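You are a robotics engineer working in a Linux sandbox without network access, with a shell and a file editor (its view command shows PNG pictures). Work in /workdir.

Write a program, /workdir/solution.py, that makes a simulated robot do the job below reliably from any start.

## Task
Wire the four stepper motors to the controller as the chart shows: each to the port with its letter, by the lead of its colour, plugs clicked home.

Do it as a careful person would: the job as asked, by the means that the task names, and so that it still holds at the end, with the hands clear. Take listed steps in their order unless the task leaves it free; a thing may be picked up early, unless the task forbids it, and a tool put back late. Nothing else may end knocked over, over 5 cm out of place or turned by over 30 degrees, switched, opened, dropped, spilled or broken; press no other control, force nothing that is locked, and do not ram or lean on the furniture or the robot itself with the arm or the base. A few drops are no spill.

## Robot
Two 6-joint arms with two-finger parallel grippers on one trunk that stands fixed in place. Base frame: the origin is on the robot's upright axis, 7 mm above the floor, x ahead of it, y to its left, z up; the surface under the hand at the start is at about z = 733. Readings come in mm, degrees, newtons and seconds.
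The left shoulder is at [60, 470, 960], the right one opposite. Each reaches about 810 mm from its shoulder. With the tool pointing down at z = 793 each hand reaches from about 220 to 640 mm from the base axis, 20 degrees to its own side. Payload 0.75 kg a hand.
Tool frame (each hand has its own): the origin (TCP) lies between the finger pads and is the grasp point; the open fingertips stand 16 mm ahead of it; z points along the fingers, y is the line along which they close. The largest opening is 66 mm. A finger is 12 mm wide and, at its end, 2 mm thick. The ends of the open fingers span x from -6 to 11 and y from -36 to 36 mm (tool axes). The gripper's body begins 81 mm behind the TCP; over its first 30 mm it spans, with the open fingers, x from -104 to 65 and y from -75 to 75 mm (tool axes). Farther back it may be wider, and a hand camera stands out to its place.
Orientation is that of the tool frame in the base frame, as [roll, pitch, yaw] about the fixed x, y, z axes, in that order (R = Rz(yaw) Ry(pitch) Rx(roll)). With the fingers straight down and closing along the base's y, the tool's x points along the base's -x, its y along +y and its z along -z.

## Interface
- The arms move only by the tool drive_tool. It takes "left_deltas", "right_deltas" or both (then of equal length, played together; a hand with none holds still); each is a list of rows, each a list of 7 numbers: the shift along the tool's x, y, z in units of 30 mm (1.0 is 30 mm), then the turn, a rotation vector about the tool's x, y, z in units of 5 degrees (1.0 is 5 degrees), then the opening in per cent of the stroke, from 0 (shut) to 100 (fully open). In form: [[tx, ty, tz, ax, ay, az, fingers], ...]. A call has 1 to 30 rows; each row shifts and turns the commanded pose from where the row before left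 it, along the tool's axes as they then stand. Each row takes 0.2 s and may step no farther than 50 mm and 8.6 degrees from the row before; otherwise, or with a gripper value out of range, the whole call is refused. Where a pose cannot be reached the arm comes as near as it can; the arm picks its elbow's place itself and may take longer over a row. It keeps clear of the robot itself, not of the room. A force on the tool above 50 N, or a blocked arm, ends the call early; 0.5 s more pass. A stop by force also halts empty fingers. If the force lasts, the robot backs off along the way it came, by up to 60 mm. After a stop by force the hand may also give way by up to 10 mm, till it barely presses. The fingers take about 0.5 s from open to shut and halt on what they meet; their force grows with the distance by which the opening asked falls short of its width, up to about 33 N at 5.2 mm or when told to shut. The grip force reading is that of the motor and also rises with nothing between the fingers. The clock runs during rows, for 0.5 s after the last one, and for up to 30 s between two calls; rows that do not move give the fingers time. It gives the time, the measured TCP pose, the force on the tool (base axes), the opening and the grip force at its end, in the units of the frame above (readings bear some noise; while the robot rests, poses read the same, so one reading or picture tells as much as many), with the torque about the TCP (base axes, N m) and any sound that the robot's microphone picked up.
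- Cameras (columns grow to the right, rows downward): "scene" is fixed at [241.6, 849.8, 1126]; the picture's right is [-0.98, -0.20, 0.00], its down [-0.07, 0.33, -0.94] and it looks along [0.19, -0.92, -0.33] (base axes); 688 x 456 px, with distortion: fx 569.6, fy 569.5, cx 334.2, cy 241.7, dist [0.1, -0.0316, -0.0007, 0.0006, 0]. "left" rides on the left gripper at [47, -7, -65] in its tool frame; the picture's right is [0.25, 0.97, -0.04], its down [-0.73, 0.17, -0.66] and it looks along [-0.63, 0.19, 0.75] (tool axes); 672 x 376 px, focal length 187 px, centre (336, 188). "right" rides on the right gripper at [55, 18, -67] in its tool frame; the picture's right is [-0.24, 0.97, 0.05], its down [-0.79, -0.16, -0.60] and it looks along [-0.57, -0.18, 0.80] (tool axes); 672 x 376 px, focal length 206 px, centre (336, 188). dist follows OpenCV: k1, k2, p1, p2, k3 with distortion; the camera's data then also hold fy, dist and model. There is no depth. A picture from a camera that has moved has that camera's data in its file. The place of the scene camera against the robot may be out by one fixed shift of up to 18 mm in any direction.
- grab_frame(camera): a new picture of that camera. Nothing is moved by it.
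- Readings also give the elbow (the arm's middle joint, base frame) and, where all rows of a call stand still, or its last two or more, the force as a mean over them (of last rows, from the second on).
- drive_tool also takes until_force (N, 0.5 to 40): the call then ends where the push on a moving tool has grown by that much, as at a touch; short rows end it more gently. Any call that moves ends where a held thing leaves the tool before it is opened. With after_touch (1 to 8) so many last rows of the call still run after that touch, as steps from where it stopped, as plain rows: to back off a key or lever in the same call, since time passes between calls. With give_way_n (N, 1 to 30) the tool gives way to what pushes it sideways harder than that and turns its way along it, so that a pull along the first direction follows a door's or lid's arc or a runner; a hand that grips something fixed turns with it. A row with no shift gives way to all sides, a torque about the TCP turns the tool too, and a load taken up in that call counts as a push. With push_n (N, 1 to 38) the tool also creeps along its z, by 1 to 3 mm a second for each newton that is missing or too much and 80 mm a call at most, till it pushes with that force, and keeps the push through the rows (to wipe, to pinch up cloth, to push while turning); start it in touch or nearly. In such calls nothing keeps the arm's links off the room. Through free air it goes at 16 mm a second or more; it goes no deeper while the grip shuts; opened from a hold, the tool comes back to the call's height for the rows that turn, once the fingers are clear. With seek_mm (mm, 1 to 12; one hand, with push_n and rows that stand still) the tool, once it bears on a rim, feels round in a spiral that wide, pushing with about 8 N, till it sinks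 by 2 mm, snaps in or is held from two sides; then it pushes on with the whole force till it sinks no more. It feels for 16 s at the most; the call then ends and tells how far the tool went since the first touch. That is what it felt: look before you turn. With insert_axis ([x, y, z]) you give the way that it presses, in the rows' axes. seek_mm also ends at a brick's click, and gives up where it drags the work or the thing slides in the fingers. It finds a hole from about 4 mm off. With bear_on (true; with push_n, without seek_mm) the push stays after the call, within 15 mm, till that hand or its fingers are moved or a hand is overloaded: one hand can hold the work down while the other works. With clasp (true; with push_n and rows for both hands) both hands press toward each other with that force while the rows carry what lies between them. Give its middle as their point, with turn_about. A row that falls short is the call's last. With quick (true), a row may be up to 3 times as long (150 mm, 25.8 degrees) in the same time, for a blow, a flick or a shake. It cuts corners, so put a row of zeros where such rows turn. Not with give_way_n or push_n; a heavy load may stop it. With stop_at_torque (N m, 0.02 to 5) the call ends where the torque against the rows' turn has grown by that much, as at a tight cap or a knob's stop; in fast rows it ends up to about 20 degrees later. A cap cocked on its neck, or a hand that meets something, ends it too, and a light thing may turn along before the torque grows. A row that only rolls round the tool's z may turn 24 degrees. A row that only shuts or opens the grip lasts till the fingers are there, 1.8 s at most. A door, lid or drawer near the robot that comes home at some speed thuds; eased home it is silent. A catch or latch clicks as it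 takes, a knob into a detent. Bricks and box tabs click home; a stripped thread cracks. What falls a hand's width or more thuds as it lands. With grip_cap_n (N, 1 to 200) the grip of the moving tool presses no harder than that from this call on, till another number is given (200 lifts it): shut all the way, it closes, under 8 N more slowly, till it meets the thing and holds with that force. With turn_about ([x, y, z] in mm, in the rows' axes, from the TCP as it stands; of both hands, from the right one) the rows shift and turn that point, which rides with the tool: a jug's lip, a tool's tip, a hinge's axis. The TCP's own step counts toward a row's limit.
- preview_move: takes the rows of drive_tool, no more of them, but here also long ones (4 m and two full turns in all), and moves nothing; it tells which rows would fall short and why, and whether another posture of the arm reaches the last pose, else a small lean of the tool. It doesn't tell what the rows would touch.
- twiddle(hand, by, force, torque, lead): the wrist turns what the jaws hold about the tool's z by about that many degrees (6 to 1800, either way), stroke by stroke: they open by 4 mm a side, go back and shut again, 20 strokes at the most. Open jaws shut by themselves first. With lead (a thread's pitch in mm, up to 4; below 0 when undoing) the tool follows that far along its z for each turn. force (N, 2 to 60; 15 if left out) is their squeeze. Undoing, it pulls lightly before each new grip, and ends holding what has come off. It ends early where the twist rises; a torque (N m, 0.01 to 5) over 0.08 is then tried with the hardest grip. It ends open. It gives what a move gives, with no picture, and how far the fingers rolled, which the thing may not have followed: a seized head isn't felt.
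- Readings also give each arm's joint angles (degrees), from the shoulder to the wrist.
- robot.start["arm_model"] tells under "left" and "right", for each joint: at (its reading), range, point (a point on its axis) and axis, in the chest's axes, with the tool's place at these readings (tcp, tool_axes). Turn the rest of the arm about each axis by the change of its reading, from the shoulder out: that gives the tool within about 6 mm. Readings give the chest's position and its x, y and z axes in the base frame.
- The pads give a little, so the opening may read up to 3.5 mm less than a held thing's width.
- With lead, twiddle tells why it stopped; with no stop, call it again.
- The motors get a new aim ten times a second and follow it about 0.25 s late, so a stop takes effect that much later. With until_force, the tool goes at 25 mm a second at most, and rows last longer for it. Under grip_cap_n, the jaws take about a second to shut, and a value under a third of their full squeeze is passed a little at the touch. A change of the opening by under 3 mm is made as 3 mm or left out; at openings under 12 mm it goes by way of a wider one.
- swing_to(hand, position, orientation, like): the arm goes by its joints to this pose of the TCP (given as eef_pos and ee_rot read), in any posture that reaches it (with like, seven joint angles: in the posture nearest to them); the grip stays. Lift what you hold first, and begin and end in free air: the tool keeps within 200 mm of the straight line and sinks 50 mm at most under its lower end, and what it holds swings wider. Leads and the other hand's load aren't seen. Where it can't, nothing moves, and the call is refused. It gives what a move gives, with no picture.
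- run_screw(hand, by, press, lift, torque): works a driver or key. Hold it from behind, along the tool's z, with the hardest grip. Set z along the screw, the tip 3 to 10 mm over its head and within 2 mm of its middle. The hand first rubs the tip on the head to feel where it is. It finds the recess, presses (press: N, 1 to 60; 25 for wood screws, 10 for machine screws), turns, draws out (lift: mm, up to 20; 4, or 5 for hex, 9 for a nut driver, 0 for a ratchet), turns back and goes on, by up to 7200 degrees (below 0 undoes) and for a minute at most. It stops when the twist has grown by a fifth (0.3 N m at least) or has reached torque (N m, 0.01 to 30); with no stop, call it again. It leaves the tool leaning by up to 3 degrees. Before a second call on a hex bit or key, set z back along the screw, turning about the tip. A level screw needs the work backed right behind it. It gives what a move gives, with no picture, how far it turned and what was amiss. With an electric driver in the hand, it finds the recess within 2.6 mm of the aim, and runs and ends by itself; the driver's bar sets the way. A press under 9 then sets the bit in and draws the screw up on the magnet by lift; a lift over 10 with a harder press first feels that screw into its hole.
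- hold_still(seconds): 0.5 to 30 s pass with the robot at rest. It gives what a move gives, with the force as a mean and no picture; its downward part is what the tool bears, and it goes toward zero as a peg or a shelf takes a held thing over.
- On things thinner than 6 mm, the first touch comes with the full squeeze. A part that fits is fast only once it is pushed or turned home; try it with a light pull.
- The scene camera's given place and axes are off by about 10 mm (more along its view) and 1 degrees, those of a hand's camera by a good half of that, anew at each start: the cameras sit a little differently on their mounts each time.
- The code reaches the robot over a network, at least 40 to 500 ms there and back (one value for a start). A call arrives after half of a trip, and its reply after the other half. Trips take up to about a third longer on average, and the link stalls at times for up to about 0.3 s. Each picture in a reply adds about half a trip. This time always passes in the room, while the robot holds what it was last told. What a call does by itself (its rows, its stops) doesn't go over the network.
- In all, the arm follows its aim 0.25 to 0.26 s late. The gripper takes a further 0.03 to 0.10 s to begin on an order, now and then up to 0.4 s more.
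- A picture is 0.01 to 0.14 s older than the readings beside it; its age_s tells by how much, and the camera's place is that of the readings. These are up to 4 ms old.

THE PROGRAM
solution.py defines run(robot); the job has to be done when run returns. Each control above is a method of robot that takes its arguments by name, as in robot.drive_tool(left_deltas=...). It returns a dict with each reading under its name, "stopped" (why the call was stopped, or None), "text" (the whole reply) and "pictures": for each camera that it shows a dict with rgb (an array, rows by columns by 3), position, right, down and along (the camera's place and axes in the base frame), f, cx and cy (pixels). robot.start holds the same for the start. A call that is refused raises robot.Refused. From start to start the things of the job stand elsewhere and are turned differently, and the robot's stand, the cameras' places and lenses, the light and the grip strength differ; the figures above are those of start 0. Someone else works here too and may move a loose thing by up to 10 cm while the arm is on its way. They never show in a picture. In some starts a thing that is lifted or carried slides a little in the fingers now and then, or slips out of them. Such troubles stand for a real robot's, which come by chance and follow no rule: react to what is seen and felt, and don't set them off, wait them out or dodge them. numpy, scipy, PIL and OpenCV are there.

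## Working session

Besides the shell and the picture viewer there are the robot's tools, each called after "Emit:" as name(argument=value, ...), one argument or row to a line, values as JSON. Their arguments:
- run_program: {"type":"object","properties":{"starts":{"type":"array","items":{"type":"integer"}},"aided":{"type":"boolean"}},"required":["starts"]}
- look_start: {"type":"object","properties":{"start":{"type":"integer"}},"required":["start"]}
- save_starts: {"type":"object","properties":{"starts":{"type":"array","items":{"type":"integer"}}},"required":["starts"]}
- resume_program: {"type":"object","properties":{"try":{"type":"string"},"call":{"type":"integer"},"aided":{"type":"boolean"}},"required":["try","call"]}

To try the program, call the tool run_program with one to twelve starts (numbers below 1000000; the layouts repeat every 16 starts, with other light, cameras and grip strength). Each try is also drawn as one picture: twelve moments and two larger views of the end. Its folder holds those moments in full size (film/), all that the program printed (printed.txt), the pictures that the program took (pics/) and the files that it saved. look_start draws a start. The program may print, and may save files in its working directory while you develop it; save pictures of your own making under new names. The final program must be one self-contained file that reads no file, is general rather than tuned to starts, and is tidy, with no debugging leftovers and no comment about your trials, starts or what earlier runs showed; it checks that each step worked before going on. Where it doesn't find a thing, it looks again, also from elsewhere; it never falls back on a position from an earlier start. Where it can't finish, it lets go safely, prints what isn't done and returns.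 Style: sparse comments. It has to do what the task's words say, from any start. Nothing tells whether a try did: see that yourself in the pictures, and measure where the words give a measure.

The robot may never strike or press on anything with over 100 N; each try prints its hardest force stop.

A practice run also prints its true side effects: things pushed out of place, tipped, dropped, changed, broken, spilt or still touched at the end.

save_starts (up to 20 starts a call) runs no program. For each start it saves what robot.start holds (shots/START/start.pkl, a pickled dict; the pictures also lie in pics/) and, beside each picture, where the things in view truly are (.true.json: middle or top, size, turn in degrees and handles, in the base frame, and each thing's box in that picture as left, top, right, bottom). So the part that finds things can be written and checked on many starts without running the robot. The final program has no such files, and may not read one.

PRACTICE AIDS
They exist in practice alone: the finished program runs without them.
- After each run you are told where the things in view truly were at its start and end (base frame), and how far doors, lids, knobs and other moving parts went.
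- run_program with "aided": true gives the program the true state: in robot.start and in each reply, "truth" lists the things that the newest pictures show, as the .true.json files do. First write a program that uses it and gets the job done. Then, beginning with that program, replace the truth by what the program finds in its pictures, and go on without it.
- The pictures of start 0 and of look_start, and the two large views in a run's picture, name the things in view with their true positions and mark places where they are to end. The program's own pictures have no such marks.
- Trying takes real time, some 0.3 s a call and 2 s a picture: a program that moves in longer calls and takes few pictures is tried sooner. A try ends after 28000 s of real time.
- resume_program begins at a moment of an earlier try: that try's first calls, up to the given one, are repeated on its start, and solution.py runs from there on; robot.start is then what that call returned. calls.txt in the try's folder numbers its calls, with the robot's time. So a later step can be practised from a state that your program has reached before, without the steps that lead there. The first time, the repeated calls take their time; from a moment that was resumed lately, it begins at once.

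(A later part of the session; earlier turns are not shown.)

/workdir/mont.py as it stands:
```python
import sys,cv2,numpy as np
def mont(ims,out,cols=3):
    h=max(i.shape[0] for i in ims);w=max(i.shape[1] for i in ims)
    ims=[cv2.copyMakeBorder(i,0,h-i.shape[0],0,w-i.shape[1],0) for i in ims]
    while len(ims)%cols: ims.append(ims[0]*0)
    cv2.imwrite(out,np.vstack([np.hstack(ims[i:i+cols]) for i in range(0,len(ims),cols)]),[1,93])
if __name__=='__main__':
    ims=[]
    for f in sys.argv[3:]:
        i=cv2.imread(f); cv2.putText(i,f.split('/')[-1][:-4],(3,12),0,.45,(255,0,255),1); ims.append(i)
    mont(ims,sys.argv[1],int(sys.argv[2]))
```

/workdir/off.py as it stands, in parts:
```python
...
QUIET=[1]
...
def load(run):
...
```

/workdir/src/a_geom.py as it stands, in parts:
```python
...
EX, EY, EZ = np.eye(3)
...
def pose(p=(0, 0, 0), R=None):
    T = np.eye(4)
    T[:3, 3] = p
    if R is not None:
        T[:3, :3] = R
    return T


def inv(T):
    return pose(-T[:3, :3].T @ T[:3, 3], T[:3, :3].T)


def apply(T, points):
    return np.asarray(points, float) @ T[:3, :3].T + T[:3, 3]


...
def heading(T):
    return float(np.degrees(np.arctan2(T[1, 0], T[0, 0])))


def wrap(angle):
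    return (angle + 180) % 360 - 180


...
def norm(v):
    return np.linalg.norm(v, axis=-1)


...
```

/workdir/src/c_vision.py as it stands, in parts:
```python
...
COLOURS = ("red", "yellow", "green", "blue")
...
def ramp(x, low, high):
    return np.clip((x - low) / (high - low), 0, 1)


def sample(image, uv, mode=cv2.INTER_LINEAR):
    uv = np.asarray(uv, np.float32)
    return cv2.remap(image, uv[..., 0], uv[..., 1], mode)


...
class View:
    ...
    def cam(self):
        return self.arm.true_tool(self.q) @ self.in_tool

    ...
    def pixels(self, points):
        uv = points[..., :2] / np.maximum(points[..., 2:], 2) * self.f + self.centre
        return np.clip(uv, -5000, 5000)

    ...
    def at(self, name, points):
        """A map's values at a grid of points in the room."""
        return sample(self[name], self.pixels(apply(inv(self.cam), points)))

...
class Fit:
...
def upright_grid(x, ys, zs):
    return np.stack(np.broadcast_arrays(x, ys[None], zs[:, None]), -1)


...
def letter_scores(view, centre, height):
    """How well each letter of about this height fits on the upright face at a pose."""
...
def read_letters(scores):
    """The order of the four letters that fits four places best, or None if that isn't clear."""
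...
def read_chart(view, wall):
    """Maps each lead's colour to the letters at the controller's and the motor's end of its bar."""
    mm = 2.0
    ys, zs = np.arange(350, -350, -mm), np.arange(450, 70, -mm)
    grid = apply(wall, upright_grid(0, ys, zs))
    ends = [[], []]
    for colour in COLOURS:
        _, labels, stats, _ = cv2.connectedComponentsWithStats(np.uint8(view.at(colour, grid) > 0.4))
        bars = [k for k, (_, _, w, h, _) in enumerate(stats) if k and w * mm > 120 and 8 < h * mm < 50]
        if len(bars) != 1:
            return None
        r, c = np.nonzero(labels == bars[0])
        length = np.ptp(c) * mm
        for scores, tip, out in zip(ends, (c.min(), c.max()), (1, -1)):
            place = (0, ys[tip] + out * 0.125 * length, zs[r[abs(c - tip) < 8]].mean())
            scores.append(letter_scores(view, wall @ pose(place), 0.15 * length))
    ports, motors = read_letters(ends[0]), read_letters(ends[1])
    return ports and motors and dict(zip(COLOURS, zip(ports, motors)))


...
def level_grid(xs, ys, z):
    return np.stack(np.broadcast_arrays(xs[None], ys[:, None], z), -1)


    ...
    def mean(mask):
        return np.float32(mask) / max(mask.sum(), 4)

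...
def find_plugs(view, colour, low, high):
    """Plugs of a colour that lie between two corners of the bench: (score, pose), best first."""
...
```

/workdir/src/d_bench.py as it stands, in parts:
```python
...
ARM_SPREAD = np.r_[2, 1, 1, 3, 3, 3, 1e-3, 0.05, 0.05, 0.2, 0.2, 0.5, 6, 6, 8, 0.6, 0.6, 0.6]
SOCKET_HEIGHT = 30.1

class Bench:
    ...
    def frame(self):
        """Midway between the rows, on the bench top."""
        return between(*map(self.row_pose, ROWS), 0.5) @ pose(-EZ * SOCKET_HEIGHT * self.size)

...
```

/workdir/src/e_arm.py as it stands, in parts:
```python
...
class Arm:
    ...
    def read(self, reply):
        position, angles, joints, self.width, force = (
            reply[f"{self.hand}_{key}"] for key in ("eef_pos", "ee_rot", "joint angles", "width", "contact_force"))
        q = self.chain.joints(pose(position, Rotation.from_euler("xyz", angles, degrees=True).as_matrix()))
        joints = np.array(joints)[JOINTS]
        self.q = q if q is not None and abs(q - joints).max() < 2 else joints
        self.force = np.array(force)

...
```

View /workdir/v/m.jpg

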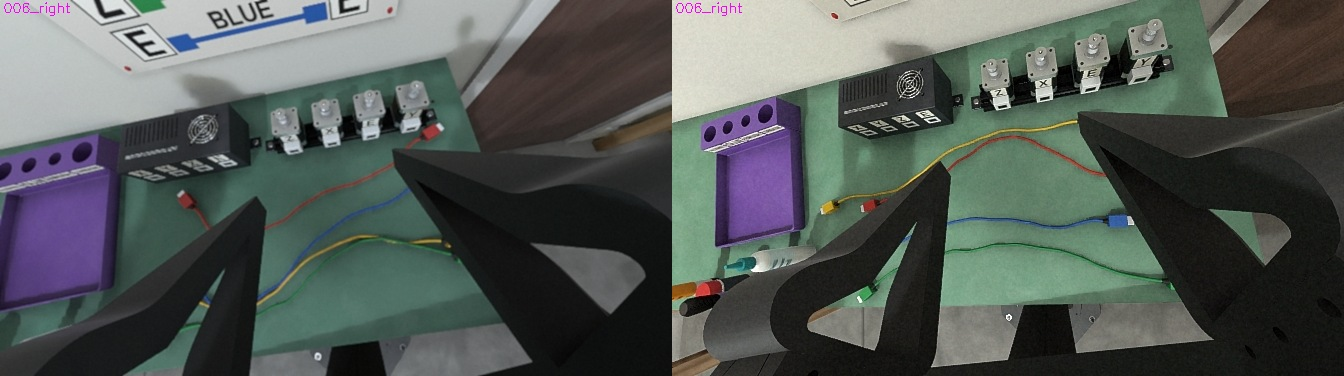

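```bash
cd /workdir && cat >> off.py <<'EOF'
def tagged(b,V,tag): return [v for v,l in zip(V,b.log['views']) if l.get('tag')==tag]
EOF
cat > t7.py <<'EOF'
from off import *
ims=[]
for s in (3,14,1,8):
    b,V=load('runs/011_start%d'%s); v=tagged(b,V,'chart')[0]; b.x=v.x
    QUIET[0]=0; print(s,read_chart(v,b.frame@pose(EX*130)),v['mat tint'])
    g=apply(b.frame@pose(EX*130),upright_grid(0,np.arange(250,-250,-1.5),np.arange(400,100,-1.5)))
    im=sample(v.rgb,v.pixels(apply(inv(v.cam),g)))[...,::-1].astype('u1')
    m=sum(v.at(c,g)[...,None]*np.array(k) for c,k in zip(COLOURS,[(0,0,255),(0,255,255),(0,255,0),(255,0,0)]))
    ims.append(np.vstack([im,m.clip(0,255).astype('u1')]))
mont(ims,'v/m.jpg',4)
for s in (1,3,4,5,6,7,8,9,11,14):
    b,V=load('runs/011_start%d'%s); print(s,b.x[-10:],round(b.height,1),np.mean([t['foot_top_z'][0] for t in V[-3].truth+V[-2].truth if 'plug' in t['name']]))
EOF
python3 t7.py
```

```text
3 None [-0.31 -0.07]
14 None [-0.38 -0.17]
letters ['X', 'Y', 'Z', 'E'] 3.2569165 0.48321843
letters ['X', 'Y', 'Z', 'E'] 2.7773526 0.327502
1 {'red': ('X', 'X'), 'yellow': ('Y', 'Y'), 'green': ('Z', 'Z'), 'blue': ('E', 'E')} [-0.27  0.03]
letters ['X', 'Y', 'Z', 'E'] 3.211017 0.54955673
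letters ['X', 'Y', 'Z', 'E'] 3.326332 0.6068697
8 {'red': ('X', 'X'), 'yellow': ('Y', 'Y'), 'green': ('Z', 'Z'), 'blue': ('E', 'E')} [-0.25 -0.1 ]
1 [ 550.23   99.2   777.46   -1.71    0.97  541.52 -180.41  778.01   -1.68    0.97] 748.5 748.0
3 [555.03 243.77 761.2    2.56   0.96 566.63 -36.2  762.19   2.53   0.96] 732.9 734.0
4 [546.47 188.69 774.23   0.7    0.96 549.06 -91.14 775.5    0.68   0.96] 746.0 746.0
5 [ 551.98  125.13  769.58    1.31    0.97  557.74 -155.11  770.56    1.3     0.97] 740.9 743.0
6 [ 549.1    85.86  760.81   -4.77    0.94  524.58 -193.63  762.74   -4.79    0.94] 733.4 735.0
7 [ 556.29  121.74  771.63    1.2     0.95  561.2  -158.3   772.53    1.2     0.94] 743.6 746.0
8 [544.66 206.68 757.78  -0.31   0.96 542.28 -73.84 759.05  -0.34   0.95] 729.6 730.0
9 [ 552.23  110.85  775.41   -4.06    0.99  532.16 -168.46  775.62   -4.05    0.99] 745.8 748.0
11 [548.02 264.7  769.71   6.6    0.98 579.99 -13.57 769.83   6.6    0.98] 740.2 743.0
14 [ 549.52  150.21  772.43    0.38    0.97  550.75 -130.16  773.48    0.38    0.97] 743.7 745.0
```

View /workdir/v/m.jpg

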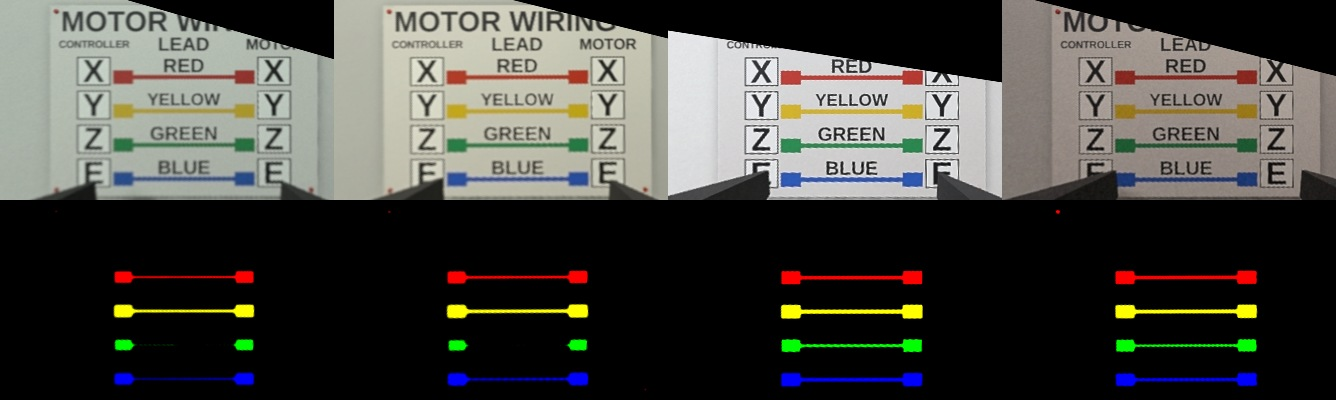

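```bash
cd /workdir && python3 - <<'EOF'
s=open('src/c_vision.py').read()
old=s[s.index("        _, labels, stats, _ = cv2.connectedComponentsWithStats(np.uint8(view.at(colour, grid) > 0.4))"):s.index("    ports, motors = read_letters(ends[0])")]
new='''        mask = cv2.morphologyEx(np.uint8(view.at(colour, grid) > 0.4), cv2.MORPH_OPEN, np.ones((6, 6), np.uint8))
        r, c = np.nonzero(mask)
        length = np.ptp(c) * mm if len(c) else 0
        if length < 120:
            return None
        for scores, tip, out in zip(ends, (c.min(), c.max()), (1, -1)):
            place = (0, ys[tip] + out * 0.135 * length, zs[r[abs(c - tip) < 8]].mean())
            scores.append(letter_scores(view, wall @ pose(place), 0.16 * length))
'''
s=s.replace(old,new).replace("ys, zs = np.arange(350, -350, -mm), np.arange(450, 70, -mm)","ys, zs = np.arange(220, -220, -mm), np.arange(400, 90, -mm)")
open('src/c_vision.py','w').write(s)
s=open('src/d_bench.py').read()
s=s.replace("SOCKET_HEIGHT = 30.1","SOCKET_HEIGHT = 28.5").replace("pose(-EZ * SOCKET_HEIGHT * self.size)","pose(-EZ * SOCKET_HEIGHT)")
open('src/d_bench.py','w').write(s)
EOF
cat > t8.py <<'EOF'
from off import *
ims=[]
xs,ys,zs=np.arange(150,700,4.),np.arange(-480,640,4.),np.arange(0,140,10.)
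for s in (1,3,4,5,6,7,8,9,11,14):
    b,V=load('runs/011_start%d'%s); v=tagged(b,V,'chart')[0]
    QUIET[0]=0; read_chart(v,b.frame@pose(EX*130)); QUIET[0]=1
    t=time.time(); free=np.zeros((len(zs),len(ys),len(xs)),bool)
    for v in tagged(b,V,'cal')+tagged(b,V,'scan'):
        v.maps['open']=cv2.erode(cv2.morphologyEx(v['mat'],cv2.MORPH_CLOSE,np.ones((7,7),'u1'))*v['clear'],np.ones((3,3),'u1'))
        for k,z in enumerate(zs): free[k]|=v.at('open',level_grid(xs,ys,b.height+z))>.6
    Hm=np.where(free.any(0),zs[free.argmax(0)],140)
    im=cv2.applyColorMap(np.uint8(Hm*1.8),cv2.COLORMAP_VIRIDIS)
    out=''; seen=set(); T0={}
    for v in tagged(b,V,'scan'):
        for t_ in v.truth:
            if 'lead' not in t_['name']: T0[t_['name'],tuple(t_['centre'])]=t_
    for v in tagged(b,V,'scan'):
        for c in COLOURS:
            for sc,T in find_plugs(v,c,(200,-400),(600,450)):
                p=apply(T,[-12.5,0,0]);tr=min([t for t in T0.values() if t['name']==c+' motor plug'],key=lambda t:norm(p-t['centre']))
                d=norm((p-tr['centre'])[:2]);a=wrap(heading(T)-90-tr['yaw'])
                if d>10 or abs(a)>20: out+=' %s%.2f(%.0f;%.0f;r%.0f)'%(c[0],sc,d,a,norm((p-v.cam[:3,3])[:2]))
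                else: seen.add(tuple(tr['centre']))
    for t_ in T0.values(): cv2.circle(im,(int((t_['centre'][0]-150)/4),int((t_['centre'][1]+480)/4)),1,(0,0,255) if 'plug' in t_['name'] else (255,0,255),-1)
    print(s,len(seen),'%.1fs'%(time.time()-t),out); ims.append(np.ascontiguousarray(im.transpose(1,0,2)[::-1,::-1]))
mont([cv2.resize(i,None,fx=1.5,fy=1.5,interpolation=0) for i in ims[:9]],'v/m.jpg',3)
EOF
python3 t8.py | cut -c1-330
```

```text
letters ['X', 'Y', 'Z', 'E'] 2.8889 0.4259343
letters ['X', 'Y', 'Z', 'E'] 2.4784865 0.18287563
1 8 3.5s  y0.70(118;132;r457) y0.74(236;-148;r299) y0.73(281;156;r344) b0.64(7;177;r118) g0.63(11;-16;r551)
letters ['X', 'Y', 'Z', 'E'] 3.1409826 0.4771099
letters ['X', 'Y', 'Z', 'E'] 2.8506773 0.4194324
3 8 3.1s  b0.69(5;-173;r463) r0.65(7;-141;r565) b0.70(4;-109;r611) y0.63(13;115;r500)
letters ['X', 'Y', 'Z', 'E'] 3.1256406 0.45010233
letters ['X', 'Y', 'Z', 'E'] 2.2992754 0.15458846
4 8 3.0s 
letters ['X', 'Y', 'Z', 'E'] 2.9033837 0.48610973
letters ['X', 'Y', 'Z', 'E'] 3.0475664 0.5202246
5 8 5.1s  y0.81(219;-133;r494) y0.60(249;19;r538) y0.73(260;11;r729) g0.93(2;24;r528) y0.84(125;107;r446) y0.65(217;11;r703) y0.67(12;9;r554)
letters ['X', 'Y', 'Z', 'E'] 2.862777 0.2634518
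letters ['X', 'Y', 'Z', 'E'] 2.491901 0.17850637
6 8 4.6s  y0.76(200;-59;r482) y0.67(13;-147;r507) y0.61(11;-152;r380) g0.71(7;-21;r537)
letters ['X', 'Y', 'Z', 'E'] 2.6812217 0.44321227
letters ['X', 'Y', 'Z', 'E'] 2.3945396 0.3359835
7 8 4.3s 
letters ['X', 'Y', 'Z', 'E'] 2.6955805 0.36603284
letters ['X', 'Y', 'Z', 'E'] 2.601705 0.25043774
8 8 4.1s 
letters ['X', 'Y', 'Z', 'E'] 2.6875823 0.47223783
letters ['X', 'Y', 'Z', 'E'] 2.846681 0.45104456
9 8 6.5s  y0.81(246;17;r647) g0.65(10;178;r338)
letters ['X', 'Y', 'Z', 'E'] 2.653557 0.3891983
letters ['X', 'Y', 'Z', 'E'] 2.4103088 0.18533754
11 8 4.9s  r0.88(10;-17;r541)
letters ['X', 'Y', 'Z', 'E'] 3.085414 0.48631907
letters ['X', 'Y', 'Z', 'E'] 2.9693143 0.48088026
14 8 6.8s  y0.70(244;-72;r534) y0.70(219;-80;r503) y0.70(231;-80;r517) y0.77(209;112;r459) y0.73(173;106;r615) y0.69(203;-70;r662)
```

View /workdir/v/m.jpg

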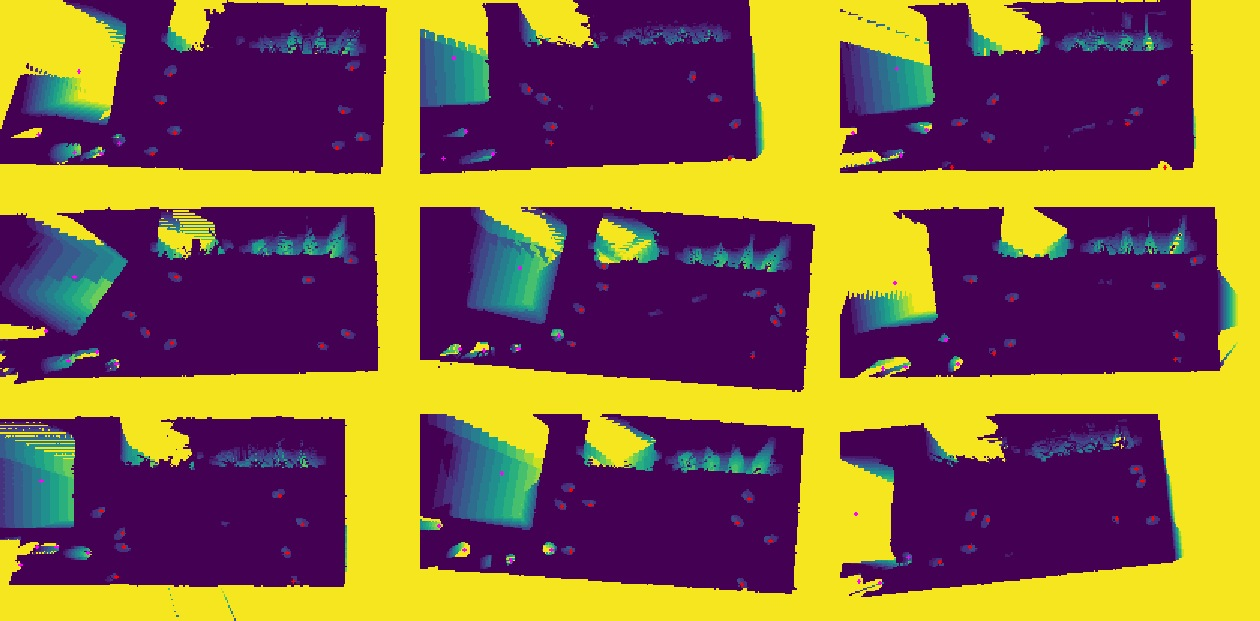

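```bash
cd /workdir && sed -i 's/np.ones((6, 6), np.uint8))/np.ones((5, 5), np.uint8))/; s/out \* 0.135 \* length/out * 0.145 * length/; s/0.16 \* length))/0.145 * length))/' src/c_vision.py && cat > t8.py <<'EOF'
from off import *
ims=[]
xs,ys=np.arange(200,660,3.),np.arange(-420,620,3.)
for s in (1,3,4,5,6,7,8,9,11,14):
    b,V=load('runs/011_start%d'%s); v=tagged(b,V,'chart')[0]
    QUIET[0]=s>4; read_chart(v,b.frame@pose(EX*130)); QUIET[0]=1
    n=m=0;g=level_grid(xs,ys,b.height+3)
    for v in tagged(b,V,'cal')+tagged(b,V,'scan'):
        lvl=np.percentile(v['grey'][v['mat']*v['clear']>.9],70)
        v.maps['open']=np.max([v['mat']*ramp(v['grey'],1.5*lvl,1.25*lvl)]+[v[c] for c in COLOURS],0)
        d=v.cam[:3,3]-g; w=v.at('clear',g)*(d[...,2]/norm(d))**4
        n=n+w; m=m+w*v.at('open',g)
    im=cv2.applyColorMap(np.uint8(255*m/(n+1e-4)),cv2.COLORMAP_VIRIDIS)
    ims.append(np.ascontiguousarray(im.transpose(1,0,2)[::-1,::-1]))
mont([cv2.resize(i,None,fx=1.2,fy=1.2,interpolation=0) for i in ims[:9]],'v/m.jpg',3)
EOF
python3 t8.py | cut -c1-330
```

```text
letters ['X', 'Y', 'Z', 'E'] 3.2464235 0.50863624
letters ['X', 'Y', 'Z', 'E'] 2.8058083 0.3224435
letters ['X', 'Y', 'Z', 'E'] 3.5910025 0.6620772
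letters ['X', 'Y', 'Z', 'E'] 3.3840837 0.6266732
letters ['X', 'Y', 'Z', 'E'] 3.5584202 0.68610144
letters ['X', 'Y', 'Z', 'E'] 2.7597723 0.28839684
```

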